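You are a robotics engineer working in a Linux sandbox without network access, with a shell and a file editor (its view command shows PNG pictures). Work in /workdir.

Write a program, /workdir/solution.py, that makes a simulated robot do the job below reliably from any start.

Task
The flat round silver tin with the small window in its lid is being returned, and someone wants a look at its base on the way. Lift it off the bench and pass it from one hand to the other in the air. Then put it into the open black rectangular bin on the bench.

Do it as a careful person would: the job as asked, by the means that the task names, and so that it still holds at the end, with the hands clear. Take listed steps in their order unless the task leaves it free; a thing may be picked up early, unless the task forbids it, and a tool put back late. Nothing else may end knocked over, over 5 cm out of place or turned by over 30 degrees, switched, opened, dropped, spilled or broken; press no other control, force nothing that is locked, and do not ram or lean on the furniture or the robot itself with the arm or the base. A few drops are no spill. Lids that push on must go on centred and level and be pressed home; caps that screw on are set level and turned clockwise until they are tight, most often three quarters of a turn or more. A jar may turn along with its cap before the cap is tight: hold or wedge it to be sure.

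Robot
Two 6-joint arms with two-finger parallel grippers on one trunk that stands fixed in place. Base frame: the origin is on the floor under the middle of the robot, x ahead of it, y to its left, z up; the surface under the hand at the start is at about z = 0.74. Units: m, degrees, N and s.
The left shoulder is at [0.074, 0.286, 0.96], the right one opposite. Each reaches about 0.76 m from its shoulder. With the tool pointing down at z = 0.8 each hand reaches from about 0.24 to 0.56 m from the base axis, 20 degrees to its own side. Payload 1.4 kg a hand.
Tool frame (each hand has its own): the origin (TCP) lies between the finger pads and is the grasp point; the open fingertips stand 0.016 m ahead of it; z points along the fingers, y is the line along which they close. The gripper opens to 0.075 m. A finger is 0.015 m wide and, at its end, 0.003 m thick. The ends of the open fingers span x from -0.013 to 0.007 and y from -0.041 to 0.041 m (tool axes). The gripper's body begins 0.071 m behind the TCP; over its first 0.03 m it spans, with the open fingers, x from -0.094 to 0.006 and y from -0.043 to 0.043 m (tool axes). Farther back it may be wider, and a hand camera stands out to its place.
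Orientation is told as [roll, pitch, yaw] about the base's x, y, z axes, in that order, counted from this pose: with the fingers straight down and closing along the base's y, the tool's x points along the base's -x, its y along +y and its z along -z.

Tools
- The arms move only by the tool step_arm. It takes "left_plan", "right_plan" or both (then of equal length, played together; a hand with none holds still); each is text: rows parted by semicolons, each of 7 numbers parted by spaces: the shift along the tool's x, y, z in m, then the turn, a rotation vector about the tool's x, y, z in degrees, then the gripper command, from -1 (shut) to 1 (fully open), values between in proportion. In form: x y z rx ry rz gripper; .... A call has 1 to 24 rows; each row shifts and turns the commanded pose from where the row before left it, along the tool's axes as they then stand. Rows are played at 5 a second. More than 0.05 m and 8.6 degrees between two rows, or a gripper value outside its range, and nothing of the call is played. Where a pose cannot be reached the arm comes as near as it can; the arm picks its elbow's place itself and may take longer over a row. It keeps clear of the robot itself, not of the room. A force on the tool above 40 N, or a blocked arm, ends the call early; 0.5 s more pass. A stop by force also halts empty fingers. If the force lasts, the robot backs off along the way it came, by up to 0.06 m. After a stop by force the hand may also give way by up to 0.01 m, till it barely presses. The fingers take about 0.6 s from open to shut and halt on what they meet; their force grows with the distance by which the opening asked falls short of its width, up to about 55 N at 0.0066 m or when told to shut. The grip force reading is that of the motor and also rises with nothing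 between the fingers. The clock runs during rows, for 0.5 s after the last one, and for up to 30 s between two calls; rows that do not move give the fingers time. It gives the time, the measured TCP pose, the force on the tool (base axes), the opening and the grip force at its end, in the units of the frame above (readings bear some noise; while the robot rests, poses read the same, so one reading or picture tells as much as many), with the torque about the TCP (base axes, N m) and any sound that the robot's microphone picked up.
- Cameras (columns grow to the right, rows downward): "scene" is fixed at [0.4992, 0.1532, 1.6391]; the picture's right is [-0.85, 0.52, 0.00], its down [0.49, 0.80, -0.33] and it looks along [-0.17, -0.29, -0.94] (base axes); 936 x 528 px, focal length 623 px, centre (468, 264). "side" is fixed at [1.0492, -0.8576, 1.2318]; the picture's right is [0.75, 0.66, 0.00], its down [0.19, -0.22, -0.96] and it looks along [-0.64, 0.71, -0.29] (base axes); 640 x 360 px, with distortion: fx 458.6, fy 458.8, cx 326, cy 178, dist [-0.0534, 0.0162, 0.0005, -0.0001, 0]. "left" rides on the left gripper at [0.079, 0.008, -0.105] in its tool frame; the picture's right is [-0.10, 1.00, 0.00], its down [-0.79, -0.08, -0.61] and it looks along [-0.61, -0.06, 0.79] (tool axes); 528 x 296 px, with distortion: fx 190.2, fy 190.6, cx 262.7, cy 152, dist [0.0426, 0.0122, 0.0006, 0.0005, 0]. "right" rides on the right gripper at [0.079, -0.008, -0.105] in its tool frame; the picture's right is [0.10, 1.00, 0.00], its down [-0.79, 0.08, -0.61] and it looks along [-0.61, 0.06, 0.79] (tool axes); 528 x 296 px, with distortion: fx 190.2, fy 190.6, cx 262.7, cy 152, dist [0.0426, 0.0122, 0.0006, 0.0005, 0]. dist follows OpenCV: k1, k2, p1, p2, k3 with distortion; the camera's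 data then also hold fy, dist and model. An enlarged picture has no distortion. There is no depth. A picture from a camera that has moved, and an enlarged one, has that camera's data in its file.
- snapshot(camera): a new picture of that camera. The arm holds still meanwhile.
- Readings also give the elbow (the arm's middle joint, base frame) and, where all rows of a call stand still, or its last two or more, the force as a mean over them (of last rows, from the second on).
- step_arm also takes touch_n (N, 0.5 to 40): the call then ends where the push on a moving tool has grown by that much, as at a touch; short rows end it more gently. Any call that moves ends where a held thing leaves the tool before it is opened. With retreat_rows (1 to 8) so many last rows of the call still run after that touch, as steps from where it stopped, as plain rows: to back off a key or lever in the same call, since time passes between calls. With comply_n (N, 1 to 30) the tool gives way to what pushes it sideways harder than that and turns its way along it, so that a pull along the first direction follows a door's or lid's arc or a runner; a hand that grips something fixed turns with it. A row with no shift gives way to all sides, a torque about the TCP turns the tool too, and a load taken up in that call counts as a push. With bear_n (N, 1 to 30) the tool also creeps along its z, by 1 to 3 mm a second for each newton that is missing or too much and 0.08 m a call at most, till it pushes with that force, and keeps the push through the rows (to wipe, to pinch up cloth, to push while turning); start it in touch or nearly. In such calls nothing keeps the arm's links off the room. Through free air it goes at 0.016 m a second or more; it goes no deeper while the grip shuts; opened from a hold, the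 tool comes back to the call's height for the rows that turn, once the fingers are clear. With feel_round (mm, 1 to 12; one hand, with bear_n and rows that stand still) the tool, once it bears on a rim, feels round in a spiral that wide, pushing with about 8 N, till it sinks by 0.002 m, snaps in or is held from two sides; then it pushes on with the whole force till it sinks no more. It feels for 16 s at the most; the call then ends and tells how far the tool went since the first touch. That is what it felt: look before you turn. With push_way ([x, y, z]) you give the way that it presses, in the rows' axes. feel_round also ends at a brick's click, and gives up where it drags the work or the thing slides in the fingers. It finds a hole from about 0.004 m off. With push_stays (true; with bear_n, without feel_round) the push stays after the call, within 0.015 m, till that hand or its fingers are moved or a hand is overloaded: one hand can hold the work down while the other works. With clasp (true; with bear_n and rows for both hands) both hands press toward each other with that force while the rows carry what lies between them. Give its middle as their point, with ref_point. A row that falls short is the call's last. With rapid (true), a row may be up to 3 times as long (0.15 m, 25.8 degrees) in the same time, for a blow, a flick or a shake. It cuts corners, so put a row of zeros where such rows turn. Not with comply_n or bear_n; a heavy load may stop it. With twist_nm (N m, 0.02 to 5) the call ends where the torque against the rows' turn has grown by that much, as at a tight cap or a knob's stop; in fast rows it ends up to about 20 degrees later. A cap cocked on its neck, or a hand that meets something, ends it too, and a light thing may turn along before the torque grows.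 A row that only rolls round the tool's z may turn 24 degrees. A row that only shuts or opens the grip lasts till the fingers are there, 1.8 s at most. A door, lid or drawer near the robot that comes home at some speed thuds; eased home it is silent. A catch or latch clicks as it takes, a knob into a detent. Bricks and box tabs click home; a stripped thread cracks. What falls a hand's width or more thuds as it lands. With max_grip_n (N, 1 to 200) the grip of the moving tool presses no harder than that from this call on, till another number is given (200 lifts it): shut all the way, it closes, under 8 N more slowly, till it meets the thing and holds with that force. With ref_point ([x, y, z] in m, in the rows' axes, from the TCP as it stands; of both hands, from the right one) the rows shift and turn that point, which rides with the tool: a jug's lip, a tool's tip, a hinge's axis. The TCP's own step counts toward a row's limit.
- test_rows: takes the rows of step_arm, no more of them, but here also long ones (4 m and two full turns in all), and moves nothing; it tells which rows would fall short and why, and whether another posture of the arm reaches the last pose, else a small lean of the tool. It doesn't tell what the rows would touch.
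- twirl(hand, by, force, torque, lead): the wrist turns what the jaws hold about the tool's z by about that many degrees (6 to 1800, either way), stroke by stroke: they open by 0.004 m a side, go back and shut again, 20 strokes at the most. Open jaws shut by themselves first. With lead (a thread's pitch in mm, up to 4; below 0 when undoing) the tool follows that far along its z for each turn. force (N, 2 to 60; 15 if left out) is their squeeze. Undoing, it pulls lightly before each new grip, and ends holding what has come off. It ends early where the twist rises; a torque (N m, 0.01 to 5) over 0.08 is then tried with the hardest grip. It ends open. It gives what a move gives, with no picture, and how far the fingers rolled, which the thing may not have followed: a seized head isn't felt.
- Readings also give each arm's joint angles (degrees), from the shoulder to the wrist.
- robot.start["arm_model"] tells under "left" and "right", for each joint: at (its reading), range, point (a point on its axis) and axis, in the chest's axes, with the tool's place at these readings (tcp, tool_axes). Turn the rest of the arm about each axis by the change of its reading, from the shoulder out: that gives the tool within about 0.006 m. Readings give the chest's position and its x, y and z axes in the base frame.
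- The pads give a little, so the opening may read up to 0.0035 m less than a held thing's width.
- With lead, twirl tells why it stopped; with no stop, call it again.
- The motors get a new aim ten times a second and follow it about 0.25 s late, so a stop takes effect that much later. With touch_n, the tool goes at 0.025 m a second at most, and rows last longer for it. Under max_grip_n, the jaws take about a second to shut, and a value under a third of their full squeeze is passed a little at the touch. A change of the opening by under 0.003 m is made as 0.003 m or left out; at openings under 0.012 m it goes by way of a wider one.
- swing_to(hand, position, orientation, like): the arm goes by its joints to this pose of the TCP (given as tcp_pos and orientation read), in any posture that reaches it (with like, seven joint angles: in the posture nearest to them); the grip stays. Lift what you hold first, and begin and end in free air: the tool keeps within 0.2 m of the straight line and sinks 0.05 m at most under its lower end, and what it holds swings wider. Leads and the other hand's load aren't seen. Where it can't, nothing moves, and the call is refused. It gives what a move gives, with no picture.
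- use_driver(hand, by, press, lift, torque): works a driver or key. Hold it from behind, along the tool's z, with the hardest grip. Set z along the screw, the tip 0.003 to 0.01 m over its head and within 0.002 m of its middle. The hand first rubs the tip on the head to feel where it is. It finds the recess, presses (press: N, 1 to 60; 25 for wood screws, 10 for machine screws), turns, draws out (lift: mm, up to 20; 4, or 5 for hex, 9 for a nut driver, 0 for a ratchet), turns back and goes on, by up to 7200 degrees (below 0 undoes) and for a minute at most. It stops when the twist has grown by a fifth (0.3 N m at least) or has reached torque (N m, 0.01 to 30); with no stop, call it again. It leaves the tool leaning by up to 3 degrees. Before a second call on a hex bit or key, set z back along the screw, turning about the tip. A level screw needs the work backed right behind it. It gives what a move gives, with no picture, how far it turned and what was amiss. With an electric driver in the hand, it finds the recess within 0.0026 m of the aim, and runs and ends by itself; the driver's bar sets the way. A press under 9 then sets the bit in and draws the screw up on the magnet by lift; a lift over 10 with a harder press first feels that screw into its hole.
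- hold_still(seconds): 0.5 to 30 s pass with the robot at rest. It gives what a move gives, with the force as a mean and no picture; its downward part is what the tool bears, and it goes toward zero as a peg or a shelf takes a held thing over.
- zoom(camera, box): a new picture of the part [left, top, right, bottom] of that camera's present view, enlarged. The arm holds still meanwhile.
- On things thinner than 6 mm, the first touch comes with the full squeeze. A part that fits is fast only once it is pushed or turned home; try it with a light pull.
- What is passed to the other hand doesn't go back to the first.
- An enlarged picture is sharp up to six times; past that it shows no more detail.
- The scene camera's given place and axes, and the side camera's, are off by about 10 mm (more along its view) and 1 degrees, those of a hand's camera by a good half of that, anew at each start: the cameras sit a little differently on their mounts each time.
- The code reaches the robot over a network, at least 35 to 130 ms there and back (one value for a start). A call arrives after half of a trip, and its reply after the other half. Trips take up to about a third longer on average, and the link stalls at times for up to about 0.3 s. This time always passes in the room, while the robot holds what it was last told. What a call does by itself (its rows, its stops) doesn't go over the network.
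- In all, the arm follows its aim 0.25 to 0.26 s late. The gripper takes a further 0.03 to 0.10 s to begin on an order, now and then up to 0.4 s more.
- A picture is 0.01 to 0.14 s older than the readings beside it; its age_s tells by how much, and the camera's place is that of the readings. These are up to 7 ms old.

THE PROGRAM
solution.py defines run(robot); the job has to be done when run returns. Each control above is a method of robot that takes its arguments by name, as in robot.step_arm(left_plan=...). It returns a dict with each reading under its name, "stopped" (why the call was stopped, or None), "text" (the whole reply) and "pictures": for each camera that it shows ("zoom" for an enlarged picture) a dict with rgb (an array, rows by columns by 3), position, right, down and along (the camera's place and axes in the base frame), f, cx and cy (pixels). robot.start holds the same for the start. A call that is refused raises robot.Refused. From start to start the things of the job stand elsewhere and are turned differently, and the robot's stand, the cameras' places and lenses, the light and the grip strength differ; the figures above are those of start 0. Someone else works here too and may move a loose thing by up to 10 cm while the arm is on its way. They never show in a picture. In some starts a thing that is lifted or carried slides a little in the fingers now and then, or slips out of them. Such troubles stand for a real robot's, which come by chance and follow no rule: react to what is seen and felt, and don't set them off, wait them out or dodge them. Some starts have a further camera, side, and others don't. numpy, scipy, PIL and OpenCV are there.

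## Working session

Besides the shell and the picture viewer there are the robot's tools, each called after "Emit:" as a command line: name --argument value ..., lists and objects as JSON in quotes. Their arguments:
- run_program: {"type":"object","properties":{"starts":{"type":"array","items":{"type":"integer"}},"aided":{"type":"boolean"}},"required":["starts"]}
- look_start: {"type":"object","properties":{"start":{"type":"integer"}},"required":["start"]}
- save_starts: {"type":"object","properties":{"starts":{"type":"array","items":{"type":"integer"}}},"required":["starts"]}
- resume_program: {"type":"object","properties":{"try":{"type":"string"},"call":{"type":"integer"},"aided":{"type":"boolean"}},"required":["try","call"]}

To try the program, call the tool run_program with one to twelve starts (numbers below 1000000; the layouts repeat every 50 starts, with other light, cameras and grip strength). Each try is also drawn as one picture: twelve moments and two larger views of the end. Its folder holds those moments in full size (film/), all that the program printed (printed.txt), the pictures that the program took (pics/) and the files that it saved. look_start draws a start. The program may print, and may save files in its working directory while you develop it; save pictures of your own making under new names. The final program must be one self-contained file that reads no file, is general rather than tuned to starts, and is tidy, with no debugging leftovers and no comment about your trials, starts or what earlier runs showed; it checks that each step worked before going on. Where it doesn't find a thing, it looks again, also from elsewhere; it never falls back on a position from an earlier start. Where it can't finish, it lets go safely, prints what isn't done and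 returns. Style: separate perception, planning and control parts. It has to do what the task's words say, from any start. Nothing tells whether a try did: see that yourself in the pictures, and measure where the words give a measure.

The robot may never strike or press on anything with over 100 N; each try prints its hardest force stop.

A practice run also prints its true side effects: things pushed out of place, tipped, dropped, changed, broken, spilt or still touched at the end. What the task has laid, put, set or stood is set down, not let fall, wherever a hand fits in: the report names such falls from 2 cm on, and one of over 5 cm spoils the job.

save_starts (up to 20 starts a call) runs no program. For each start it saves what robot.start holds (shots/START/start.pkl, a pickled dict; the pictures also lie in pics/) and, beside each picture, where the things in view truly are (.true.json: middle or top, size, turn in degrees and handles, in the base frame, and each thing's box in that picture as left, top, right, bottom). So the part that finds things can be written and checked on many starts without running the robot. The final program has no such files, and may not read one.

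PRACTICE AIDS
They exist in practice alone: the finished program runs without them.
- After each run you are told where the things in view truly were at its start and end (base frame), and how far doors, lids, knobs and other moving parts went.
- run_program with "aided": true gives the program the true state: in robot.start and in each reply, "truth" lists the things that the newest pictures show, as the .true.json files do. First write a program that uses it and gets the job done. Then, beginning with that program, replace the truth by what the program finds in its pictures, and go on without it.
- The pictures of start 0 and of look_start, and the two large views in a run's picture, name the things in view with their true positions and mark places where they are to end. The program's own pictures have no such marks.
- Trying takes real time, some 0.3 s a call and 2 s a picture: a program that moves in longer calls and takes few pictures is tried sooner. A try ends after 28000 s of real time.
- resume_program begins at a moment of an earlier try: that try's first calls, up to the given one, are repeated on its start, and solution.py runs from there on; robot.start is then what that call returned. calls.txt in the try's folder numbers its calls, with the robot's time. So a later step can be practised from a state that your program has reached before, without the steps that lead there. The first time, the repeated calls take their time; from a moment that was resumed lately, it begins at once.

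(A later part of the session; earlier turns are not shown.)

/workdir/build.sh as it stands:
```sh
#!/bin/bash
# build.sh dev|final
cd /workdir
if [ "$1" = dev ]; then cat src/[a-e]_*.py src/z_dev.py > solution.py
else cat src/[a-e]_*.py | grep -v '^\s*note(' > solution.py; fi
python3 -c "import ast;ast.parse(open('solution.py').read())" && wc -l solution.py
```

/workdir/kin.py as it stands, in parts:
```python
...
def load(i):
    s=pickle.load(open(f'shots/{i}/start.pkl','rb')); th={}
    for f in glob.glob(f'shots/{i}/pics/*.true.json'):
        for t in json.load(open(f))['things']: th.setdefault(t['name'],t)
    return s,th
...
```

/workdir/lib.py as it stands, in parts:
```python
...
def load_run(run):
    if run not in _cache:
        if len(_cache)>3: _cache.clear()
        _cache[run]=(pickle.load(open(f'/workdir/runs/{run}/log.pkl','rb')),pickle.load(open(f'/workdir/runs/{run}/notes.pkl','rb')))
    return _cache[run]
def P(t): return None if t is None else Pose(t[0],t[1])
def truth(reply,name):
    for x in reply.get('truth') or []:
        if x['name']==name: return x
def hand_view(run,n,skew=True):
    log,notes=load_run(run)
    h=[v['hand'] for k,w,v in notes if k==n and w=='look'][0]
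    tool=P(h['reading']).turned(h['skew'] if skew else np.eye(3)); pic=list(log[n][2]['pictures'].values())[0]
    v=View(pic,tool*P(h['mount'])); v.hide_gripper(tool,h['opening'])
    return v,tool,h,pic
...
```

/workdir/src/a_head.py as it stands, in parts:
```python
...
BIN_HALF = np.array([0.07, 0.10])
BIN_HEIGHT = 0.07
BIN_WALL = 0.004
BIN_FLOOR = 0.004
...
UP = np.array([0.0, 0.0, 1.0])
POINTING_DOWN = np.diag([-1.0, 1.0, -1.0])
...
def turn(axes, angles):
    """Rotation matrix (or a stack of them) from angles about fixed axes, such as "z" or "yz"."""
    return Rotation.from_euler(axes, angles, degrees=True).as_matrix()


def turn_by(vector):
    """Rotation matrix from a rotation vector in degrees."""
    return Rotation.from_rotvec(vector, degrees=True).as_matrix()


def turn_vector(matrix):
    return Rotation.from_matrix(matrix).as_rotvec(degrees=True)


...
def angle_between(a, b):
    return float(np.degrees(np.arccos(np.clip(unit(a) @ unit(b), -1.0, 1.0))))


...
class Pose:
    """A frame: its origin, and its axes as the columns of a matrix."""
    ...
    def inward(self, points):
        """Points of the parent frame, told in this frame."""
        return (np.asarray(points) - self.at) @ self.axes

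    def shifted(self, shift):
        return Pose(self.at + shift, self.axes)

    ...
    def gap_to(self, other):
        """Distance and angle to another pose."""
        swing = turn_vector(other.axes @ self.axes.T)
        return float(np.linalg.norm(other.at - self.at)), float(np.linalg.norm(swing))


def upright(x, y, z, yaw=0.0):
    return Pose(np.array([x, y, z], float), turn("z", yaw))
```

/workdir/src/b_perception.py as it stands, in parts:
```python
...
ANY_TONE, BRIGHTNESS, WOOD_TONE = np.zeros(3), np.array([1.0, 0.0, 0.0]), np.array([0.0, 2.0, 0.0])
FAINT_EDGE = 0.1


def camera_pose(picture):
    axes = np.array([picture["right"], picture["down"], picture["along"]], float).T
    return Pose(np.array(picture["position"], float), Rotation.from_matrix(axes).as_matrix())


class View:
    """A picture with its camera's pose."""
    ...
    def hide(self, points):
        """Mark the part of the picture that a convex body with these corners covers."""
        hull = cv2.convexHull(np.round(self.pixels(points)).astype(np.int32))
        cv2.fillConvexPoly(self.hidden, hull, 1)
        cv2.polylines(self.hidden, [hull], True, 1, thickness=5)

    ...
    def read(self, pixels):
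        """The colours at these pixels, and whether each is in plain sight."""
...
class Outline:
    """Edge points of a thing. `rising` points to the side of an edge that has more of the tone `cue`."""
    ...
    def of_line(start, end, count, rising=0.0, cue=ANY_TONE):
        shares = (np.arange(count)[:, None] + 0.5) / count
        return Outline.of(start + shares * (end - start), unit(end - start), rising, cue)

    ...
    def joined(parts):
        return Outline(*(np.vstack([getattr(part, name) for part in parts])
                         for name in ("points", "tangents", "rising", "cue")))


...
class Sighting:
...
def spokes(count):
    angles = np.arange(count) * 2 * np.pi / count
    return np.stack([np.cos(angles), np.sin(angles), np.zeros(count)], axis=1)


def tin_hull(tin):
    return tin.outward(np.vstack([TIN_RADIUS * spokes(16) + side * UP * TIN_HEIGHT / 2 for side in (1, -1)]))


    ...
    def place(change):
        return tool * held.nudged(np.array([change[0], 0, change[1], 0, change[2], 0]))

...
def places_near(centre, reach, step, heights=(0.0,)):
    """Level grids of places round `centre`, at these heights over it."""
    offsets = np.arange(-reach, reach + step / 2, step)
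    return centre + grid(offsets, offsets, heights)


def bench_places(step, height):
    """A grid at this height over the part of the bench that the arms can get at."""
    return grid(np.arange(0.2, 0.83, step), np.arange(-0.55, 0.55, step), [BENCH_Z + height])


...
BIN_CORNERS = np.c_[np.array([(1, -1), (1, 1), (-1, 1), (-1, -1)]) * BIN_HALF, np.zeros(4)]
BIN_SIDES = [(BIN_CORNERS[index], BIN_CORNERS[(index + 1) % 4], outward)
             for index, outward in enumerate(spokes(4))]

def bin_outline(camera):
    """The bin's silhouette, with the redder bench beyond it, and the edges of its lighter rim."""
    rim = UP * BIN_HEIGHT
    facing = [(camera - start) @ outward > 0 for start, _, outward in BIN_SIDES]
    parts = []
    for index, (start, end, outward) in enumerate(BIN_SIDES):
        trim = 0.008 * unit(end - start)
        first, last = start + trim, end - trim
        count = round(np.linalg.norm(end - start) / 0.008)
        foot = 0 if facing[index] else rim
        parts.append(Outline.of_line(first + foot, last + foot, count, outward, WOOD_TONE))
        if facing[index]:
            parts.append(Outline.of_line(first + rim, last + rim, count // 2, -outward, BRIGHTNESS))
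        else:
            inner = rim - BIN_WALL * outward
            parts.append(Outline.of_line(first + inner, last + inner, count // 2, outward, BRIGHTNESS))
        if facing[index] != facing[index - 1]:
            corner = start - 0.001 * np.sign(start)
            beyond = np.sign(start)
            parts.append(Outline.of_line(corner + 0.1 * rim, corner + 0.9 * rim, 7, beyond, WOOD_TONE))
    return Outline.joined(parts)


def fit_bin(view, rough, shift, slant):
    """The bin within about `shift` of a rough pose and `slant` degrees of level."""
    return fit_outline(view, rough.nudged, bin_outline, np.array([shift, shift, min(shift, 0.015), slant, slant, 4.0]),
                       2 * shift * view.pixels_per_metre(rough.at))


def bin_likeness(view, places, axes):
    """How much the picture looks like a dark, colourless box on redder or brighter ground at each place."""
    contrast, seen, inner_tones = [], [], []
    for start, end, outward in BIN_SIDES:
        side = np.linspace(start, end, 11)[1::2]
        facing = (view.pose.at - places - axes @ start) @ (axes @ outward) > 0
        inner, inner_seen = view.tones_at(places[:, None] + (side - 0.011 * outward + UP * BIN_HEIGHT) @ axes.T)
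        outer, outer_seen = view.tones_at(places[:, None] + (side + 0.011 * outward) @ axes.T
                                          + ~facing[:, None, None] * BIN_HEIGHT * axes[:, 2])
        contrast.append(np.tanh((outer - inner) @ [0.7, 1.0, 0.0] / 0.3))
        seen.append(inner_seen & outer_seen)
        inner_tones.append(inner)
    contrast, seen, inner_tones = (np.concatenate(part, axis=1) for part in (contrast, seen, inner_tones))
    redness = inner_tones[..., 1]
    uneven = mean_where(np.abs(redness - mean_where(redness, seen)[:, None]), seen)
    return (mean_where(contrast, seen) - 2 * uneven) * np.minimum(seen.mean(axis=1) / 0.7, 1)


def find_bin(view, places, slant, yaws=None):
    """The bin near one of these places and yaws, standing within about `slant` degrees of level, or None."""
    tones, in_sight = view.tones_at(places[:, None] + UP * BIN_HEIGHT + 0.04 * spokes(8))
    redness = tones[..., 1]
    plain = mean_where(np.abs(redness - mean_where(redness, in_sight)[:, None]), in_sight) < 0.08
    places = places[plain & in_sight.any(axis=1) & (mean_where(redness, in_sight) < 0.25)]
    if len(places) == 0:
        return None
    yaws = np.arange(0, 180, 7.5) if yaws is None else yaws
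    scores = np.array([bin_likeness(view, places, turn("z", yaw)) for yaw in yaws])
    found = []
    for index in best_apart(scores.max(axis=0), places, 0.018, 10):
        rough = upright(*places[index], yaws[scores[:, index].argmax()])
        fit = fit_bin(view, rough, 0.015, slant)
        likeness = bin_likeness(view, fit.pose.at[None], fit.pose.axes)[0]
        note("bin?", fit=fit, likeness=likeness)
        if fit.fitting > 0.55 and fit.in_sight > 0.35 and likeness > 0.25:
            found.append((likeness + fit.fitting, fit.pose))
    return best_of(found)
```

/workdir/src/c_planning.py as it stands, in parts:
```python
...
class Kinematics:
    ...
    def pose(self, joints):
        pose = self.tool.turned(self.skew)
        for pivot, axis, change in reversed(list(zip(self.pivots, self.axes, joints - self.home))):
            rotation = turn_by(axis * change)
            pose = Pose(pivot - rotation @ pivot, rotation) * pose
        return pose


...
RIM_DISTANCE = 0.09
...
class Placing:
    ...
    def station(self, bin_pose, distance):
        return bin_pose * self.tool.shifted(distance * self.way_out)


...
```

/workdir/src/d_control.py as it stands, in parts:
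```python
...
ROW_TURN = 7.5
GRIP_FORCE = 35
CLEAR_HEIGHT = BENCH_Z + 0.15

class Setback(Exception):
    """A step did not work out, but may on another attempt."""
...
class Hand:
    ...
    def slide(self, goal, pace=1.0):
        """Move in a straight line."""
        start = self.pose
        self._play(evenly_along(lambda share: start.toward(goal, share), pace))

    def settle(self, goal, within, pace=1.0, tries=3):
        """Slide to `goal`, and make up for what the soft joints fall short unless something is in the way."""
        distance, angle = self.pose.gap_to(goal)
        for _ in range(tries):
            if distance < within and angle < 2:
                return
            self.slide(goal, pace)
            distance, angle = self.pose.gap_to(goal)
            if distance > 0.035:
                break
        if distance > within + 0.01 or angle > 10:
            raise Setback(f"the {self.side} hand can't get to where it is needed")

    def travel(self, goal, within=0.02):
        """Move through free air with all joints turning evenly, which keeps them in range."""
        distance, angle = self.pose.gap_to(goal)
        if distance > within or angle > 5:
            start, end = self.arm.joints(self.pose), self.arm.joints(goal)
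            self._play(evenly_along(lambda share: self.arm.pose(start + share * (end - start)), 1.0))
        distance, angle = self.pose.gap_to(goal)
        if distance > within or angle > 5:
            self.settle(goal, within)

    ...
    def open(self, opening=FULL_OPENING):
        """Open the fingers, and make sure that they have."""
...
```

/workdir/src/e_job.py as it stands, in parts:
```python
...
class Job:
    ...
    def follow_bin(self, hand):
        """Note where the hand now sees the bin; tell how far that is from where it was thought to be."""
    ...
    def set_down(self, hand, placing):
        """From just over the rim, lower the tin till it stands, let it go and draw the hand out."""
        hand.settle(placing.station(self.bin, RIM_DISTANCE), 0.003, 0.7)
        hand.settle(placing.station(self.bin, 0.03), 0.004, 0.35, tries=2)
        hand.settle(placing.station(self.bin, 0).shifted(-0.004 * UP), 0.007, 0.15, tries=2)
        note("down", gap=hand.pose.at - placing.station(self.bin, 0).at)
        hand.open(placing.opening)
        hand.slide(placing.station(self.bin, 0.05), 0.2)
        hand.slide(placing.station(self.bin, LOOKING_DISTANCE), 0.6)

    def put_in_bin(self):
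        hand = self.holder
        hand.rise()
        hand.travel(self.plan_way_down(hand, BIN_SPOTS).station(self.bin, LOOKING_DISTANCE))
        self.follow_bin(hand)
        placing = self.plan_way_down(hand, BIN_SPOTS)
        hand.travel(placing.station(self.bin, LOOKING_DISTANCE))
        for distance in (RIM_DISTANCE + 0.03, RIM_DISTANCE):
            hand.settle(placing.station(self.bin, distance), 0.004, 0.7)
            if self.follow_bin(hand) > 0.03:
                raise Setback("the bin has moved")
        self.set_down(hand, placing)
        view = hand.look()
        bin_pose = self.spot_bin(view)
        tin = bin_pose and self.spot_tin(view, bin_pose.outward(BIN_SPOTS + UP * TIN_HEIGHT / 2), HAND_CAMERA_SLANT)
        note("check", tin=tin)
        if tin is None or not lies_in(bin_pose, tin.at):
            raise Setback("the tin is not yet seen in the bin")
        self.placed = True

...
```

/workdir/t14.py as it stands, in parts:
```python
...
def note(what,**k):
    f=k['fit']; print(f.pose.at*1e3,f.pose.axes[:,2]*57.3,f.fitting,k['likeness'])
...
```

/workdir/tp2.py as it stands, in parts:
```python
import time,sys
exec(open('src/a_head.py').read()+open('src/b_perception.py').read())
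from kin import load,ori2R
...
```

View /workdir/viz/m.png

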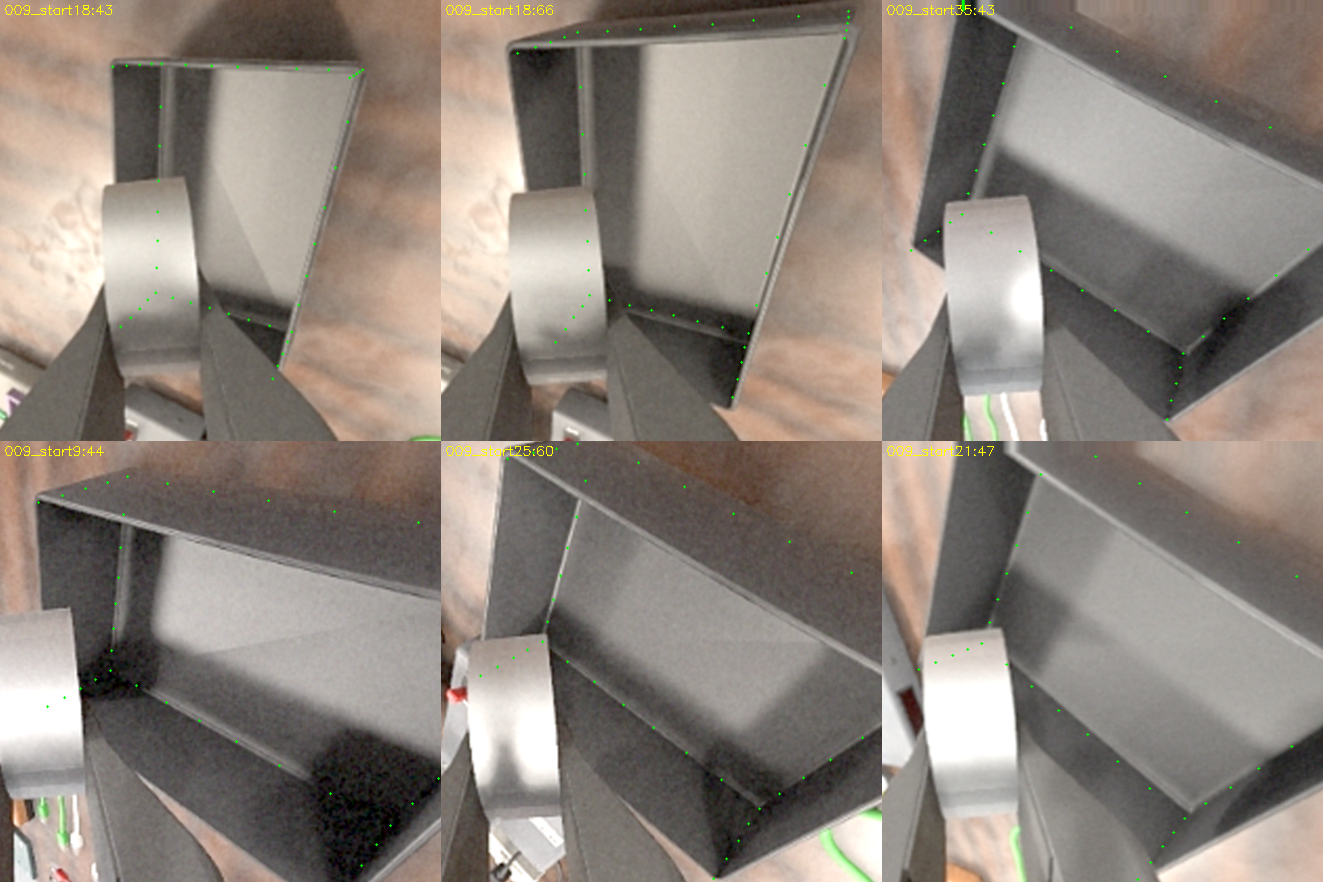

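```bash
cd /workdir && python3 - <<'EOF'
p='src/b_perception.py'; s=open(p).read()
old=s[s.index('def bin_outline(camera):'):s.index('def fit_bin(')]
new='''def floor_outline(camera):
    """The edges between the bin's floor and its darker walls that can be seen through its mouth."""
    corners = BIN_CORNERS - np.sign(BIN_CORNERS) * BIN_WALL + UP * BIN_FLOOR
    edges = Outline.joined([Outline.of_line(corners[index], corners[(index + 1) % 4], 16, -outward, BRIGHTNESS)
                            for index, outward in enumerate(spokes(4))])
    at_rim = edges.points + (camera - edges.points) * (BIN_HEIGHT - BIN_FLOOR) / (camera[2] - BIN_FLOOR)
    seen = (np.abs(at_rim[:, :2]) < BIN_HALF - BIN_WALL - 0.004).all(axis=1)
    return Outline(edges.points[seen], edges.tangents[seen], edges.rising[seen], edges.cue[seen])


def bin_outline(camera):
    """The bin's silhouette, with the redder bench beyond it, and the edges of its lighter rim and floor."""
    rim = UP * BIN_HEIGHT
    facing = [(camera - start) @ outward > 0 for start, _, outward in BIN_SIDES]
    parts = [floor_outline(camera)]
'''+old[old.index("    for index, (start, end, outward)"):]
s=s.replace(old,new)
s=s.replace('''        contrast.append(np.tanh((outer - inner) @ [0.7, 1.0, 0.0] / 0.3))''',
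'''        step = outer - inner
        contrast.append(np.tanh((step[..., 1] + LB * np.maximum(step[..., 0], LC)) / LD))''')
s=s.replace("FAINT_EDGE = 0.1\n","FAINT_EDGE = 0.1\nLB,LC,LD=0.7,-9,0.3\n")
open(p,'w').write(s)
EOF
cat > binset.py <<'EOF'
import lib
from lib import *
import os
np.set_printoptions(precision=0)
def get(*pref):
    cases=[]
    for run in sorted(os.listdir('runs')):
        if not run.startswith(pref): continue
        log,notes=load_run(run)
        ks=sorted({k for k,w,v in notes if w=='bin?' and log[k][1]['camera'] in('left','right')})
        for k in ks:
            v,tool,h,pic=hand_view(run,k,skew=False)
            if h['held'] is None: continue
            hf=[x for kk,w,x in notes if kk==k and w=='held'][0]
            held=P(hf['held']); v.hide(tin_hull(tool*held))
            tb,tt=truth(log[k][2],'returns bin'),truth(log[k][2],'desiccant tin')
            if not(tb and tt): continue
            cases.append((run,k,v,tool*held,tb,tt))
    return cases
N=[]
lib.note=lambda w,**k: N.append((w,k))
def evaluate(name,cases,wl=1):
    rng=np.random.default_rng(0); E=[];F=[];L=[];T=[];t0=time.time(); W=[]
    for run,k,v,tin,tb,tt in cases:
        o,dy=rng.uniform(-.02,.02,3)*[1,1,.5],rng.uniform(-3,3)
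        b=np.array(tb['centre'])*[1,1,0]+[0,0,.74]; N.clear()
        lib.find_bin(v,places_near(b+o,0.05,0.01,[-.015,0,.015]),5.0,tb['yaw']+dy+np.arange(-8,9,4))
        err=lambda x:(x['fit'].pose.inward(tin.at)-upright(*b,tb['yaw']).inward(tt['centre']))*1e3
        x=max((x for _,x in N),key=lambda x:x['fit'].fitting+wl*x['likeness'])
        E.append(err(x)); F.append(x['fit'].fitting); L.append(x['likeness']); T.append(angle_between(tin.axes[:,2],x['fit'].pose.axes[:,2])-tt['tilt'])
        W.append(max([y['fit'].fitting+wl*y['likeness'] for _,y in N if np.linalg.norm(err(y))>20]+[0])-F[-1]-wl*L[-1])
    E=np.array(E); n=np.linalg.norm(E,axis=1)
    print(name,'mean',E.mean(0),'std',np.round(E.std(0),1).tolist(),'med %.1f'%np.median(n),np.sort(n)[-5:],'tilt %.1f/%.1f'%(np.mean(T),np.std(T)),'fit',np.sort(F)[:3]*100,'lik',np.sort(L)[:3]*100,'margin',np.sort(W)[-4:]*100,[cases[i][0][-2:]+':%d'%cases[i][1] for i in np.argsort(-n)[:3]],'%.2fs'%((time.time()-t0)/len(E)),flush=True)
EOF
cat > t24.py <<'EOF'
from binset import *
cases=get('007','008','009'); print(len(cases))
fo=lib.floor_outline
if sys.argv[1]=='a':
    lib.floor_outline=lambda c: Outline(*[np.zeros((0,3))]*4); evaluate('nofloor',cases); lib.floor_outline=fo
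    evaluate('floor',cases)
    lib.LB,lib.LC,lib.LD=0.7,0,0.3; evaluate('clip0',cases)
else:
    lib.LB,lib.LC,lib.LD=0.3,0,0.2; evaluate('.3 clip0',cases)
    lib.LB,lib.LC,lib.LD=0.3,-0.2,0.2; evaluate('.3 clip-.2',cases)
    lib.LB,lib.LC,lib.LD=0.3,0,0.2; evaluate('.3 clip0 wl.5',cases,0.5)
EOF
export OMP_NUM_THREADS=1; python3 t24.py a > /tmp/a.txt & python3 t24.py b > /tmp/b.txt; wait; cat /tmp/a.txt /tmp/b.txt
```

```text
66
nofloor mean [-0.  1.  2.] std [2.2, 7.2, 3.8] med 3.7 [12. 23. 25. 28. 35.] tilt 0.3/1.6 fit [53. 61. 65.] lik [ 7. 14. 18.] margin [-0. -0.  0.  0.] ['18:59', '16:47', '18:47'] 0.52s
floor mean [ 1. -0. -0.] std [5.1, 5.6, 1.9] med 2.4 [12. 16. 25. 27. 40.] tilt 0.0/1.1 fit [51. 62. 63.] lik [ 7.  8. 26.] margin [-6. -0.  0.  0.] ['t0:44', '18:51', '18:47'] 0.52s
clip0 mean [ 0.  0. -0.] std [1.6, 2.9, 2.3] med 2.1 [ 7.  7.  9. 12. 16.] tilt 0.2/0.9 fit [60. 62. 62.] lik [41. 43. 47.] margin [-10.  -9.  -8.  -3.] ['19:58', '18:69', '21:44'] 0.54s
66
.3 clip0 mean [ 0.  0. -0.] std [1.6, 2.8, 2.2] med 2.2 [ 7.  7.  9. 12. 16.] tilt 0.1/0.9 fit [60. 62. 62.] lik [43. 45. 48.] margin [-10.  -9.  -8.  -1.] ['19:58', '18:69', '21:44'] 0.49s
.3 clip-.2 mean [ 0.  0. -0.] std [1.6, 2.8, 2.2] med 2.2 [ 7.  8.  9. 12. 16.] tilt 0.1/0.9 fit [60. 62. 62.] lik [42. 45. 48.] margin [-11.  -9.  -8.  -1.] ['19:58', '18:69', '21:44'] 0.49s
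.3 clip0 wl.5 mean [0. 0. 0.] std [1.7, 2.4, 5.2] med 2.1 [ 6.  7.  9. 12. 41.] tilt 0.1/0.9 fit [62. 62. 65.] lik [43. 45. 48.] margin [-8. -6. -2. -0.] ['18:53', '18:69', '21:44'] 0.50s
```

```bash
cd /workdir && sed -i 's/^LB,LC,LD=.*/LB,LC,LD=0.4,0,0.2/' src/b_perception.py && cat > t25.py <<'EOF'
from binset import *
import pickle
cases=get('007','008','009'); half=int(sys.argv[1]); rng=np.random.default_rng(half); out=[]
for run,k,v,tin,tb,tt in cases:
    o,dy=rng.uniform(-.02,.02,3)*[1,1,.5],rng.uniform(-3,3)
    b=np.array(tb['centre'])*[1,1,0]+[0,0,.74]; N.clear()
    lib.find_bin(v,places_near(b+o,0.05,0.01,[-.015,0,.015]),5.0,tb['yaw']+dy+np.arange(-8,9,4))
    rows=[]
    def row(f,stage):
        e=(f.pose.inward(tin.at)-upright(*b,tb['yaw']).inward(tt['centre']))*1e3
        return (stage,f.fitting,f.in_sight,bin_likeness(v,f.pose.at[None],f.pose.axes)[0],np.linalg.norm(e),angle_between(f.pose.axes[:,2],UP),f.pose.at[2]-.74)
    fits=sorted([x for _,x in N],key=lambda x:-x['fit'].fitting-x['likeness'])
    rows=[row(x['fit'],0) for x in fits]+[row(fit_bin(v,x['fit'].pose,0.015,5.0),1+i) for i,x in enumerate(fits[:3])]
    out.append((run,k,np.array(rows)))
pickle.dump(out,open('/tmp/bin%d.pkl'%half,'wb'))
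EOF
export OMP_NUM_THREADS=1; python3 t25.py 0 & python3 t25.py 1; wait
cat > t26.py <<'EOF'
import pickle,numpy as np
np.set_printoptions(precision=0,suppress=True)
D=pickle.load(open('/tmp/bin0.pkl','rb'))+pickle.load(open('/tmp/bin1.pkl','rb'))
for stages in (0,1,3):
  for name,f in (('f+l',lambda r:r[:,1]+r[:,3]),('f+.5l',lambda r:r[:,1]+.5*r[:,3]),('fs+l',lambda r:r[:,1]*r[:,2]**.5+r[:,3]),('fs+.5l',lambda r:r[:,1]*r[:,2]**.5+.5*r[:,3]),('f+.3s+.5l',lambda r:r[:,1]+.3*r[:,2]+.5*r[:,3]),('f+.5l-t',lambda r:r[:,1]+.3*r[:,2]+.5*r[:,3]-(r[:,5]/30)**2)):
    E=[];M=[]
    for run,k,r in D:
        r=r[r[:,0]<=stages]; s=f(r); i=s.argmax(); E.append(r[i,4]); M.append(max(list(s[r[:,4]>20])+[0])-s[i])
    print(stages,name,'med %.1f'%np.median(E),np.sort(E)[-7:],np.sort(M)[-5:]*100,[D[i][0][-2:]+':%d'%D[i][1] for i in np.argsort(E)[::-1][:3]])
EOF
python3 t26.py
```

```text
0 f+l med 2.2 [ 9.  9. 12. 12. 16. 22. 30.] [-2. -2. -1.  0.  0.] ['18:69', '16:40', '19:58']
0 f+.5l med 2.1 [ 9.  9. 12. 22. 26. 30. 41.] [-0.  0.  0.  0.  0.] ['18:53', '18:69', '18:57']
0 fs+l med 2.2 [12. 12. 16. 22. 30. 41. 41.] [-3.  0.  0.  0.  0.] ['18:53', '18:53', '18:69']
0 fs+.5l med 2.2 [ 9.  9. 12. 22. 30. 41. 41.] [-1.  0.  0.  0.  0.] ['18:53', '18:53', '18:69']
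0 f+.3s+.5l med 2.1 [ 9. 12. 22. 26. 30. 41. 41.] [0. 0. 0. 0. 0.] ['18:53', '18:53', '18:69']
0 f+.5l-t med 2.1 [ 9. 12. 22. 26. 30. 31. 41.] [0. 0. 0. 0. 0.] ['18:53', '18:57', '18:69']
1 f+l med 2.1 [ 7.  9.  9. 12. 12. 16. 22.] [-7. -2. -2. -1.  0.] ['16:40', '19:58', '18:69']
1 f+.5l med 2.0 [ 7.  9.  9. 12. 22. 26. 41.] [-2. -0.  0.  0.  0.] ['18:53', '18:57', '16:40']
1 fs+l med 2.2 [12. 12. 12. 16. 22. 41. 41.] [-4. -3.  0.  0.  0.] ['18:53', '18:53', '16:40']
1 fs+.5l med 2.1 [ 7.  9.  9. 12. 22. 41. 41.] [-3. -1.  0.  0.  0.] ['18:53', '18:53', '16:40']
1 f+.3s+.5l med 2.0 [ 9.  9. 12. 22. 26. 41. 41.] [-1.  0.  0.  0.  0.] ['18:53', '18:53', '18:57']
1 f+.5l-t med 2.0 [ 9.  9. 12. 22. 26. 31. 41.] [-0.  0.  0.  0.  0.] ['18:53', '18:57', '18:57']
3 f+l med 2.2 [ 9.  9. 12. 12. 12. 16. 22.] [-7. -2. -2. -1.  0.] ['16:40', '19:58', '18:69']
3 f+.5l med 2.0 [ 8.  9.  9. 12. 22. 26. 41.] [-2. -0.  0.  0.  0.] ['18:53', '18:57', '16:40']
3 fs+l med 2.3 [12. 12. 12. 16. 22. 41. 41.] [-4. -3.  0.  0.  0.] ['18:53', '18:53', '16:40']
3 fs+.5l med 2.2 [ 8.  9.  9. 12. 22. 41. 41.] [-2. -1.  0.  0.  0.] ['18:53', '18:53', '16:40']
3 f+.3s+.5l med 2.1 [ 9.  9. 12. 22. 26. 41. 41.] [-1.  0.  0.  0.  0.] ['18:53', '18:53', '18:57']
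3 f+.5l-t med 2.0 [ 9. 12. 12. 22. 26. 31. 41.] [-0.  0.  0.  0.  0.] ['18:53', '18:57', '18:57']
```

```bash
cd /workdir && cat > t27.py <<'EOF'
from lib import *
run=sys.argv[1]; log,notes=load_run(run); side=sys.argv[2]
def rd(r): return Pose(np.array(r[side+'_tcp_pos']),turn('xyz',r[side+'_orientation'])@POINTING_DOWN)
last=None
for n,(name,kw,r) in enumerate(log):
    if side+'_tcp_pos' not in r: continue
    p=rd(r)
    if name=='step_arm' and side+'_plan' in kw and int(sys.argv[3])<=n<=int(sys.argv[4]):
        g=last
        for row in kw[side+'_plan'].split(';'):
            x=np.array(row.split(),float); g=g*Pose(x[:3],turn_by(x[3:6]))
        print(n,'from',last.at*1e3,'cmd',(g.at-last.at)*1e3,turn_vector(g.axes@last.axes.T),'got',(p.at-last.at)*1e3,turn_vector(p.axes@last.axes.T),'F',r[side+'_wrist_force'])
    last=p
EOF
python3 t27.py 009_start18 left 62 79; python3 -c "
from lib import *
log,_=load_run('009_start18'); print(log[70][2]['text'][:1500])"
```

```text
62 from [333.1 327.9 974.1] cmd [ 154.4 -301.1  -18.3] [-29.2  11.3   4.5] got [ 159.6 -294.8  -14.2] [-28.1   9.3   4.7] F [-7.4, 1.8, -2.4]
64 from [492.7  33.1 959.9] cmd [-15.  -13.2   5.6] [ 3.4 -1.6 -2. ] got [-15.7 -14.4  -4.4] [ 3.   0.6 -2.1] F [4.4, -2.0, -0.8]
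65 from [477.   18.7 955.5] cmd [  1.3 -12.7 -38.5] [ 0.2 -2.2  0. ] got [  1.  -12.4 -37.2] [ 0.4 -2.7 -0.1] F [10.7, -4.7, 1.1]
67 from [478.    6.3 918.3] cmd [  8.3  -7.2 -39.3] [-2.1  1.1  0.5] got [ 10.   -7.8 -25.1] [-2.2 -0.7  0.3] F [-1.3, -0.3, 2.2]
68 from [488.   -1.5 893.2] cmd [ -1.9   1.2 -14.8] [0.1 1.8 0.2] got [ -3.    0.6 -16.6] [0.5 2.  0.5] F [0.6, -0.7, 2.2]
70 from [485.   -0.9 876.6] cmd [-1.6  1.5  1.9] [-1.1 -2.9 -0.7] got [ -6.4   2.9 -17.5] [-0.5 -0.4 -0.6] F [7.4, -2.2, -2.0]
71 from [478.6   2.  859.1] cmd [ 4.8 -1.2 19.1] [-0.7 -2.6 -0.1] got [ 6.5 -2.2 26.8] [-1.5 -3.5  0. ] F [4.9, -1.9, -1.4]
72 from [485.1  -0.2 885.9] cmd [-1.7  1.  -7.7] [ 0.8  0.9 -0.1] got [-3.3  0.8 -1.8] [ 0.4  0.6 -0.4] F [-6.7, 3.1, -0.5]
73 from [481.8   0.6 884.1] cmd [  3.4 -15.2 -63.8] [0.4 0.4 0.3] got [  7.8 -14.8 -57.9] [ 0.  -0.1  0.2] F [3.9, -0.2, 0.2]
74 from [489.6 -14.2 826.2] cmd [-4.4 -0.4 -5.9] [0.4 0.5 0.1] got [-3.2 -2.6 -4.7] [ 0.1  0.1 -0.1] F [1.0, -0.4, 0.6]
75 from [486.4 -16.8 821.5] cmd [ -0.4  -5.5 -34.2] [0.3 0.4 0.2] got [  1.5  -6.3 -23.4] [-0.1 -0.4  0.6] F [-4.0, 2.3, 4.6]
76 from [487.9 -23.1 798.1] cmd [ -1.9   0.8 -10.8] [ 0.4  0.8 -0.4] got [ 2.7 -4.8 -0.9] [-1.5  0.1 -0.9] F [-2.2, 1.2, 5.4]
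77 from [490.6 -27.9 797.2] cmd [0. 0. 0.] [0. 0. 0.] got [ -2.7   3.4 -13.9] [1.5 0.9 0.6] F [0.5, 0.5, 2.8]
78 from [487.9 -24.5 783.3] cmd [-3.3 15.  56.3] [ 0.5 -0.2 -0.1] got [-9.8 13.6 39.7] [ 1.4  1.3 -0.6] F [7.5, -5.2, -2.3]
79 from [478.1 -10.9 823. ] cmd [  3.   32.3 132.5] [-0.9 -1.5  0.5] got [  2.4  34.3 128.3] [ 0.1 -1.1  0.7] F [-2.9, -0.1, -2.4]
t: 98.3
left_tcp_pos: [0.4786, 0.002, 0.8591]
left_orientation: [-34.6, -7.1, 6.6]
left_wrist_force: [7.4, -2.2, -2.0]
left_wrist_torque: [0.09, 0.05, 0.07]
left_grip_width: 0.0245
left_finger_force: 33.5
left_joint angles: [24.9, 45.2, 0.0, 76.7, 32.9, 64.5, 35.1]
left_elbow: [0.2479, 0.2129, 1.1459]
right_tcp_pos: [0.3317, -0.3285, 0.9798]
right_orientation: [4.0, -17.8, -1.8]
right_wrist_force: [0.6, 0.0, -0.8]
right_wrist_torque: [0.07, -0.01, 0.04]
right_grip_width: 0.0746
right_finger_force: 0.0
right_joint angles: [-8.6, -6.2, 0.0, 110.1, 58.9, 83.9, -6.5]
right_elbow: [0.0512, -0.299, 1.2221]
left joints allow a turn about the tool's z of: [160.0, -80.0]
chest position: [0.0, -0.0001, 0.96]
chest axes: [[1.0, 0.0, 0.0], [0.0, 1.0, 0.0], [0.0, 0.0, 1.0]]
```

```bash
cd /workdir && for s in 9 45; do sed -n '/placing/,$p' runs/009_start$s/dev.txt | cut -c1-215 | grep -v "## held"; done; python3 t27.py 009_start9 left 47 55
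```

```text
## placing room=0.0077 tool=([456.1 175.9 801.7] z[ 32.8   2.5 -46.9] yaw -86) held=([-1.   0.  16.8] z[  0.  -57.3  -0. ] yaw 180)
 39 t 56.4 step l rows 13  at [402.6 166.5 957.4] F [5.9, -3.0, 0.5] w 24.5/75.0 q [ 21  -8 126  30 104 111] 
 40 snapshot {'camera': 'left'} tin [0.41, 0.168, 0.937] yaw 142.0 tilt 58 bin [0.416, 0.194, 0.775] yaw 86.0 tilt 0
## follow bin hand=([402.  167.2 957.5] z[ 30.4   2.7 -48.5] yaw -87) skew [-1.8 -0.5  0.4] seen=([420.2 193.4 745.1] z[-1.8  0.5 57.3] yaw 88) bin=([413.6 195.4 744.9] z[ 0.   0.  57.3] yaw 88)
## placing room=0.0058 tool=([456.3 167.  790.2] z[ 43.8   2.7 -36.8] yaw -86) held=([-0.6  0.  16.2] z[  0.  -57.3  -0. ] yaw -180)
 41 t 60.1 step l rows 3  at [384.9 166.3 941.5] F [4.2, -2.0, 0.3] w 24.5/75.0 q [ 27 -18 149   2 114 111] 
 42 t 61.2 step l rows 2  at [408.2 161.1 903.1] F [-1.4, -2.4, 3.6] w 24.5/75.0 q [ 25  -5 152 -16 112 109] 
 43 t 62.0 step l rows 1  at [407.2 164.  899.8] F [-0.1, -0.9, -0.5] w 24.5/75.0 q [ 25  -5 152 -16 112 109] 
 44 snapshot {'camera': 'left'} tin [0.423, 0.166, 0.881] yaw 153.0 tilt 39 bin [0.416, 0.194, 0.775] yaw 86.0 tilt 0
## follow bin hand=([406.3 164.7 899.8] z[ 44.2   3.4 -36.3] yaw -86) skew [-1.4 -1.   1. ] seen=([411.5 192.9 746. ] z[ 0.3  0.8 57.3] yaw 88) bin=([412.4 195.1 746.5] z[ 0.   0.  57.3] yaw 88)
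 45 t 63.8 step l rows 2  at [415.8 164.6 870.1] F [-1.8, -0.9, 2.5] w 24.5/75.0 q [ 23   3 152 -24 110 108] 
 46 snapshot {'camera': 'left'} tin [0.431, 0.166, 0.851] yaw 151.0 tilt 41 bin [0.416, 0.194, 0.775] yaw 86.0 tilt 0
## follow bin hand=([415.  165.3 870.4] z[ 43.1   2.5 -37.6] yaw -87) skew [-1.6 -0.8  0.7] seen=([413.2 195.4 746.7] z[-0.2 -0.4 57.3] yaw 88) bin=([412.7 194.6 746.5] z[ 0.   0.  57.3] yaw 88)
 47 t 65.7 step l rows 1  at [419.1 163.  874.4] F [-0.4, -2.0, 2.0] w 24.5/75.0 q [ 23   3 153 -25 109 108] 
 48 t 67.3 step l rows 5  at [437.7 167.5 817.9] F [-4.1, 0.5, 2.2] w 24.5/75.0 q [ 21  21 151 -41 108 106] 
 49 t 68.1 step l rows 1  at [443.7 164.4 821.3] F [-2.5, 1.3, 1.7] w 24.5/75.0 q [ 21  22 150 -42 108 106] 
 50 t 70.0 step l rows 6  at [462.3 162.9 795.3] F [-2.3, 0.2, 3.6] w 24.5/75.0 q [ 20  32 147 -51 108 106] 
 51 t 71.0 step l rows 2  at [462.3 163.3 794.9] F [-0.9, -1.7, 5.3] w 24.5/75.0 q [ 20  32 147 -51 107 106] 
## down gap=[ 7.  -2.7  3.1]
 52 t 72.5 step l rows 1  at [462.4 162.6 795.6] F [-0.6, 0.1, 1.0] w 54.6/75.0 q [ 20  32 147 -51 107 106] 
 53 t 74.5 step l rows 7  at [431.5 167.2 826.2] F [3.3, 0.7, -4.8] w 54.6/75.0 q [ 21  17 151 -34 108 106] 
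 54 t 76.4 step l rows 6  at [381.7 162.2 941.4] F [1.9, 0.2, 0.0] w 54.6/75.0 q [ 28 -19 149   2 113 111] 
 55 snapshot {'camera': 'left'} tin [0.483, 0.169, 0.756] yaw 155.0 tilt 0 bin [0.422, 0.193, 0.775] yaw 86.0 tilt 0
## check tin=([478.3 169.6 763.1] z[ 1.1  0.3 57.3] yaw -0)
 56 t 80.6 step l rows 14  at [328.  326.9 982.3] F [-3.2, -1.3, -2.2] w 74.5/75.0 q [ -7  -5 108  62  87  -5] 
## placing room=0.0091 tool=([679.7  86.4 790.3] z[ 32.8   1.3 -46.9] yaw -88) held=([-1.8 -0.  15.8] z[  0.  -57.3  -0. ] yaw 180)
 56 t 81.8 step l rows 13  at [624.   80.  948.5] F [-9.3, 3.1, -3.2] w 24.4/74.7 q [ 21  46  56  45 103 109] 
 57 snapshot {'camera': 'left'} tin [0.634, 0.081, 0.929] yaw -65.0 tilt 56 bin [0.635, 0.11, 0.775] yaw 84.0 tilt 0
## follow bin hand=([622.8  80.4 948.3] z[ 30.3   2.6 -48.5] yaw -89) skew [-2.3 -1.6  1.1] seen=([638.1 105.  742.4] z[-2.4  1.9 57.2] yaw 84) bin=([629.4 111.8 742.8] z[ 0.  -0.  57.3] yaw 84)
## placing room=0.0050 tool=([668.2  79.  786.2] z[ 46.9   1.4 -32.9] yaw -88) held=([-2.  -0.  17.8] z[  0.  -57.3  -0. ] yaw 180)
 58 t 85.4 step l rows 4  at [593.8  80.4 924.7] F [7.3, -2.7, -1.7] w 24.4/74.7 q [ 24  31 103  -6 110 106] 
 59 t 86.4 step l rows 2  at [610.1  76.2 900.5] F [-2.4, 0.1, 1.6] w 24.4/74.7 q [ 24  36 102 -14 109 105] 
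 60 t 87.3 step l rows 1  at [612.3  77.4 893. ] F [-5.1, 1.6, 0.5] w 24.4/74.7 q [ 24  38 101 -14 110 105] 
 61 snapshot {'camera': 'left'} tin [0.633, 0.078, 0.874] yaw -54.0 tilt 33 bin [0.635, 0.11, 0.775] yaw 84.0 tilt 0
## follow bin hand=([611.3  77.7 892.7] z[ 46.5   1.1 -33.5] yaw -88) skew [-3.3 -1.3  0.7] seen=([630.6 112.8 744. ] z[-1.  -0.5 57.3] yaw 83) bin=([628.1 111.4 743.4] z[-0.  -0.  57.3] yaw 83)
 62 t 89.1 step l rows 2  at [626.9  77.3 867.2] F [-6.5, 2.3, 1.2] w 24.4/74.7 q [ 23  43  98 -18 108 104] 
 63 snapshot {'camera': 'left'} tin [0.647, 0.078, 0.848] yaw -55.0 tilt 33 bin [0.635, 0.11, 0.775] yaw 84.0 tilt 0
## follow bin hand=([625.6  77.7 866.7] z[ 48.    0.6 -31.3] yaw -89) skew [-1.1 -1.2  0.5] seen=([629.  110.8 745.9] z[ 2.2 -0.2 57.3] yaw 84) bin=([633.6 110.4 746. ] z[ 0.  -0.  57.3] yaw 84)
 64 t 90.7 step l rows 1  at [634.6  74.4 874.5] F [-5.2, 1.5, 1.3] w 24.4/74.7 q [ 23  44  95 -14 109 104] 
 65 t 91.7 step l rows 1  at [633.2  75.2 872.1] F [1.1, 0.5, 1.8] w 24.4/74.7 q [ 23  44  95 -14 109 104] 
 66 t 92.6 step l rows 1  at [631.4  77.3 868.6] F [-0.1, -0.4, -0.9] w 24.4/74.7 q [ 23  44  95 -13 109 104] 
 67 t 94.3 step l rows 5  at [654.   79.6 809.8] F [-8.2, 3.0, 3.8] w 24.4/74.7 q [ 21  55  88 -16 108 104] 
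 68 t 95.1 step l rows 1  at [658.5  77.  816.2] F [-4.2, 1.8, 2.0] w 24.4/74.7 q [ 21  55  87 -17 108 104] 
 69 t 97.0 step l rows 6  at [674.8  75.1 792.1] F [-5.3, 1.0, 2.7] w 24.4/74.7 q [ 21  62  81 -18 107 103] 
 70 t 98.0 step l rows 2  at [675.9  75.4 791.7] F [-3.9, 0.9, 3.5] w 24.4/74.7 q [ 21  62  81 -19 107 103] 
## down gap=[ 3.5 -2.2  2.3]
 71 t 99.1 step l rows 1  at [675.7  75.6 790.8] F [-1.9, -0.4, 2.2] w 54.5/74.7 q [ 21  62  81 -19 107 103] 
 72 t101.1 step l rows 7  at [651.7  81.2 821.4] F [7.4, -1.7, -4.8] w 54.5/74.7 q [ 21  53  90 -17 108 104] 
 73 t103.1 step l rows 6  at [594.4  73.6 942.1] F [6.8, -2.7, -0.7] w 54.5/74.7 q [ 25  30 101  -4 111 106] 
 74 snapshot {'camera': 'left'} tin [0.697, 0.082, 0.756] yaw -57.0 tilt 0 bin [0.636, 0.11, 0.775] yaw 85.0 tilt 0
## check tin=([692.3  77.3 760.5] z[ 1.1  0.7 57.3] yaw -0)
 75 t107.2 step l rows 14  at [330.  328.3 984.3] F [0.9, -2.4, 0.8] w 74.5/74.7 q [ -6  -3 106  64  88  -6] 
47 from [415.8 164.6 870.1] cmd [ 2.3 -1.4  3. ] [-0.2 -1.1  0.2] got [ 3.3 -1.6  4.3] [-0.6 -1.3 -0.1] F [-0.4, -2.0, 2.0]
48 from [419.1 163.  874.4] cmd [ 23.5   2.3 -55.5] [0.4 0.3 0.3] got [ 18.6   4.5 -56.5] [0.6 0.9 0.5] F [-4.1, 0.5, 2.2]
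49 from [437.7 167.5 817.9] cmd [ 4.9 -2.2  1. ] [-0.1 -0.6 -0.2] got [ 6.  -3.1  3.4] [-0.3 -0.9 -0.1] F [-2.5, 1.3, 1.7]
50 from [443.7 164.4 821.3] cmd [ 11.6   1.6 -33.5] [ 0.2  0.3 -0.1] got [ 18.6  -1.5 -26. ] [-0.5 -1.7  0.1] F [-2.3, 0.2, 3.6]
51 from [462.3 162.9 795.3] cmd [-7.   3.1 -7.5] [ 0.7  2.  -0.3] got [ 0.   0.4 -0.4] [-0.1  0.1 -0.4] F [-0.9, -1.7, 5.3]
52 from [462.3 163.3 794.9] cmd [0. 0. 0.] [0. 0. 0.] got [ 0.1 -0.7  0.7] [-0.1 -0.1  0. ] F [-0.6, 0.1, 1.0]
53 from [462.4 162.6 795.6] cmd [-28.2   2.2  41.5] [0.9 2.  0.1] got [-30.9   4.6  30.6] [ 2.   4.4 -0.2] F [3.3, 0.7, -4.8]
54 from [431.5 167.2 826.2] cmd [-48.   -5.3 119.6] [-1.  -2.4  0.3] got [-49.8  -5.  115.2] [-0.6 -1.7  0.1] F [1.9, 0.2, 0.0]
```

```bash
cd /workdir && python3 - <<'EOF'
p='src/b_perception.py'; s=open(p).read()
s=s.replace("LB,LC,LD=0.4,0,0.2\n","")
s=s.replace("np.tanh((step[..., 1] + LB * np.maximum(step[..., 0], LC)) / LD)","np.tanh((step[..., 1] + 0.4 * np.maximum(step[..., 0], 0)) / 0.2)")
s=s.replace('"""How much the picture looks like a dark, colourless box on redder or brighter ground at each place."""','"""How much the picture looks like a colourless box on redder or brighter ground at each place."""')
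s=s.replace('''    """The bin near one of these places and yaws, standing within about `slant` degrees of level, or None."""
''','''    """The bin near one of these places and yaws, standing within about `slant` degrees of level, or None.

    Of fits that are about as good, the one nearest to the middle of the places is taken.
    """
    middle, extent = places.mean(axis=0), np.linalg.norm(np.ptp(places, axis=0)) / 2
''')
s=s.replace('''        if fit.fitting > 0.55 and fit.in_sight > 0.35 and likeness > 0.25:
            found.append((likeness + fit.fitting, fit.pose))''','''        if fit.fitting > 0.55 and fit.in_sight > 0.35 and likeness > 0.35:
            off_middle = np.linalg.norm(fit.pose.at - middle) / extent
            found.append((likeness + fit.fitting - 0.3 * off_middle ** 2, fit.pose))''')
open(p,'w').write(s)

p='src/d_control.py'; s=open(p).read()
old=s[s.index("    def settle("):s.index("    def travel(")]
new='''    def settle(self, goal, within, pace=1.0, tries=3):
        """Slide to `goal`, and make up for what the soft joints fall short unless something is in the way.

        Small turns are left out: the wrist would stick while the elbow moves. Tells how far the
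        command has got ahead of the tool.
        """
        distance, angle = self.pose.gap_to(goal)
        overreach = np.zeros(3)
        for _ in range(tries):
            if distance < within and angle < WRIST_PLAY:
                break
            self.slide(goal if angle > WRIST_PLAY else Pose(goal.at, self.pose.axes), pace)
            distance, angle = self.pose.gap_to(goal)
            overreach += goal.at - self.pose.at
            if distance > 0.035:
                break
        if distance > within + 0.01 or angle > 10:
            raise Setback(f"the {self.side} hand can't get to where it is needed")
        return overreach

'''
s=s.replace(old,new).replace("GRIP_FORCE = 35\n","WRIST_PLAY = 3.0\nGRIP_FORCE = 35\n")
open(p,'w').write(s)

p='src/e_job.py'; s=open(p).read()
s=s.replace('''        hand.settle(placing.station(self.bin, 0).shifted(-0.004 * UP), 0.007, 0.15, tries=2)
        note("down", gap=hand.pose.at - placing.station(self.bin, 0).at)
''','''        overreach = hand.settle(placing.station(self.bin, 0).shifted(-0.004 * UP), 0.007, 0.15, tries=2)
        note("down", gap=hand.pose.at - placing.station(self.bin, 0).at, overreach=overreach)
        hand.slide(hand.pose.shifted(-0.6 * overreach), 0.5)
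''')
s=s.replace('''        for distance in (RIM_DISTANCE + 0.03, RIM_DISTANCE):
            hand.settle(placing.station(self.bin, distance), 0.004, 0.7)
            if self.follow_bin(hand) > 0.03:
                raise Setback("the bin has moved")
''','''        for extra in (0.03, 0.0, 0.0, 0.0):
            hand.settle(placing.station(self.bin, RIM_DISTANCE + extra), 0.005, 0.7)
            shift = self.follow_bin(hand)
            if shift > 0.03:
                raise Setback("the bin has moved")
            if shift < 0.008 and not extra:
                break
''')
open(p,'w').write(s)
EOF
cat > t24.py <<'EOF'
from binset import *
cases=get(*sys.argv[1:]); print(len(cases)); rng=np.random.default_rng(1); E=[]
for run,k,v,tin,tb,tt in cases:
    o,dy=rng.uniform(-.015,.015,3)*[1,1,.5],rng.uniform(-3,3)
    b=np.array(tb['centre'])*[1,1,0]+[0,0,.74]
    p=lib.find_bin(v,places_near(b+o,0.05,0.01,[-.015,0,.015]),5.0,tb['yaw']+dy+np.arange(-8,9,4))
    E.append(np.linalg.norm(p.inward(tin.at)-upright(*b,tb['yaw']).inward(tt['centre']))*1e3 if p else 999)
print(np.median(E),np.sort(E)[-8:],[cases[i][:2] for i in np.argsort(E)[-3:]])
EOF
export OMP_NUM_THREADS=1; (python3 t24.py 007 008 009; python3 tp4.py 0 20) > /tmp/a.txt & python3 tp4.py 20 50 > /tmp/b.txt; wait; cat /tmp/a.txt /tmp/b.txt
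```

```text
66
2.209935843539695 [ 5.  6.  6.  6.  7.  9. 12. 26.] [('009_start21', 44), ('007_start7', 57), ('009_start18', 63)]
 0 scene FALSEBIN [739.  22. 731.] ['0.56/0.46']
 4 weak bin 0.76/0.96 dyaw -0.3 scene FALSEBIN [ 824. -200.  719.] ['0.56/0.73']
 5 weak bin 0.73/0.64 dyaw 0.3
 9 weak bin 0.78/0.83 dyaw -0.4
11 side FALSEBIN [828. 100. 731.] ['0.63/0.70']
12 side BIN None
14 scene FALSEBIN [812.  67. 753.] ['0.61/0.44']
16 side BIN 0.5268246202828888 side FALSEBIN [ 811. -493.  741.] ['0.62/0.39']
25 scene FALSEBIN [742. 111. 743.] ['0.59/0.36']
32 weak bin 0.78/0.84 dyaw 0.6 scene FALSEBIN [749.  96. 755.] ['0.55/0.65']
35 weak bin 0.61/0.67 dyaw -0.3
37 scene FALSEBIN [ 752. -461.  748.] ['0.64/0.48']
38 scene FALSEBIN [ 794. -539.  734.] ['0.60/0.54'] side TIN None
40 side FALSE w0 [ 829. -360.  754.] ['0.88/0.53']
42 weak bin 0.75/0.95 dyaw -0.9
45 weak bin 0.74/0.92 dyaw -0.7
46 scene FALSEBIN [794.  21. 748.] ['0.62/0.71']
47 weak bin 0.70/0.75 dyaw 0.6 scene FALSEBIN [ 798. -521.  742.] ['0.59/0.55']
```

```bash
cd /workdir && cat > t28.py <<'EOF'
import lib
from lib import *
import os
N=[]
lib.note=lambda w,**k: N.append((w,k))
for run in sorted(os.listdir('runs')):
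    if not run.startswith(tuple(sys.argv[1:])): continue
    log,notes=load_run(run); pic=log[3][2]['pictures']['scene']; v=View(pic,camera_pose(pic)); N.clear()
    g=find_bin(v,bench_places(0.01,0),1.0); b=[k for _,k in N if k['fit'].pose is g][0]
    o=[k for _,k in N if np.linalg.norm(k['fit'].pose.at-g.at)>0.05]; o=max(o,key=lambda k:k['fit'].fitting+k['likeness']) if o else b
    print(run[-2:],'%.2f/%.2f (%.2f/%.2f)'%(b['fit'].fitting,b['likeness'],o['fit'].fitting,o['likeness']),end=' | ')
EOF
python3 t28.py 007 008 009; ./build.sh dev
```

```text
t0 0.99/0.94 (0.38/0.80) | t1 0.89/0.96 (0.15/0.56) | 13 0.90/0.95 (0.38/0.59) | t3 0.87/0.93 (0.49/0.72) | 39 0.90/0.94 (0.44/0.60) | t7 0.88/0.94 (0.46/0.64) | 10 0.84/0.95 (0.38/0.65) | 22 0.91/0.97 (0.42/0.63) | 32 0.97/0.95 (0.55/0.68) | 36 0.85/0.90 (0.37/0.68) | 39 0.89/0.95 (0.45/0.60) | t5 0.91/0.78 (0.33/0.88) | 16 0.90/0.95 (0.48/0.75) | 18 0.96/0.89 (0.39/0.42) | 19 0.92/0.94 (0.48/0.66) | 21 0.87/0.96 (0.27/0.66) | 25 0.95/0.93 (0.47/0.43) | 35 1.00/0.96 (0.27/0.68) | 43 0.95/0.94 (0.33/0.86) | 45 0.81/0.94 (0.25/0.74) | t5 0.91/0.77 (0.36/0.88) | t9 0.87/0.92 (0.44/0.74) | 1403 solution.py
```

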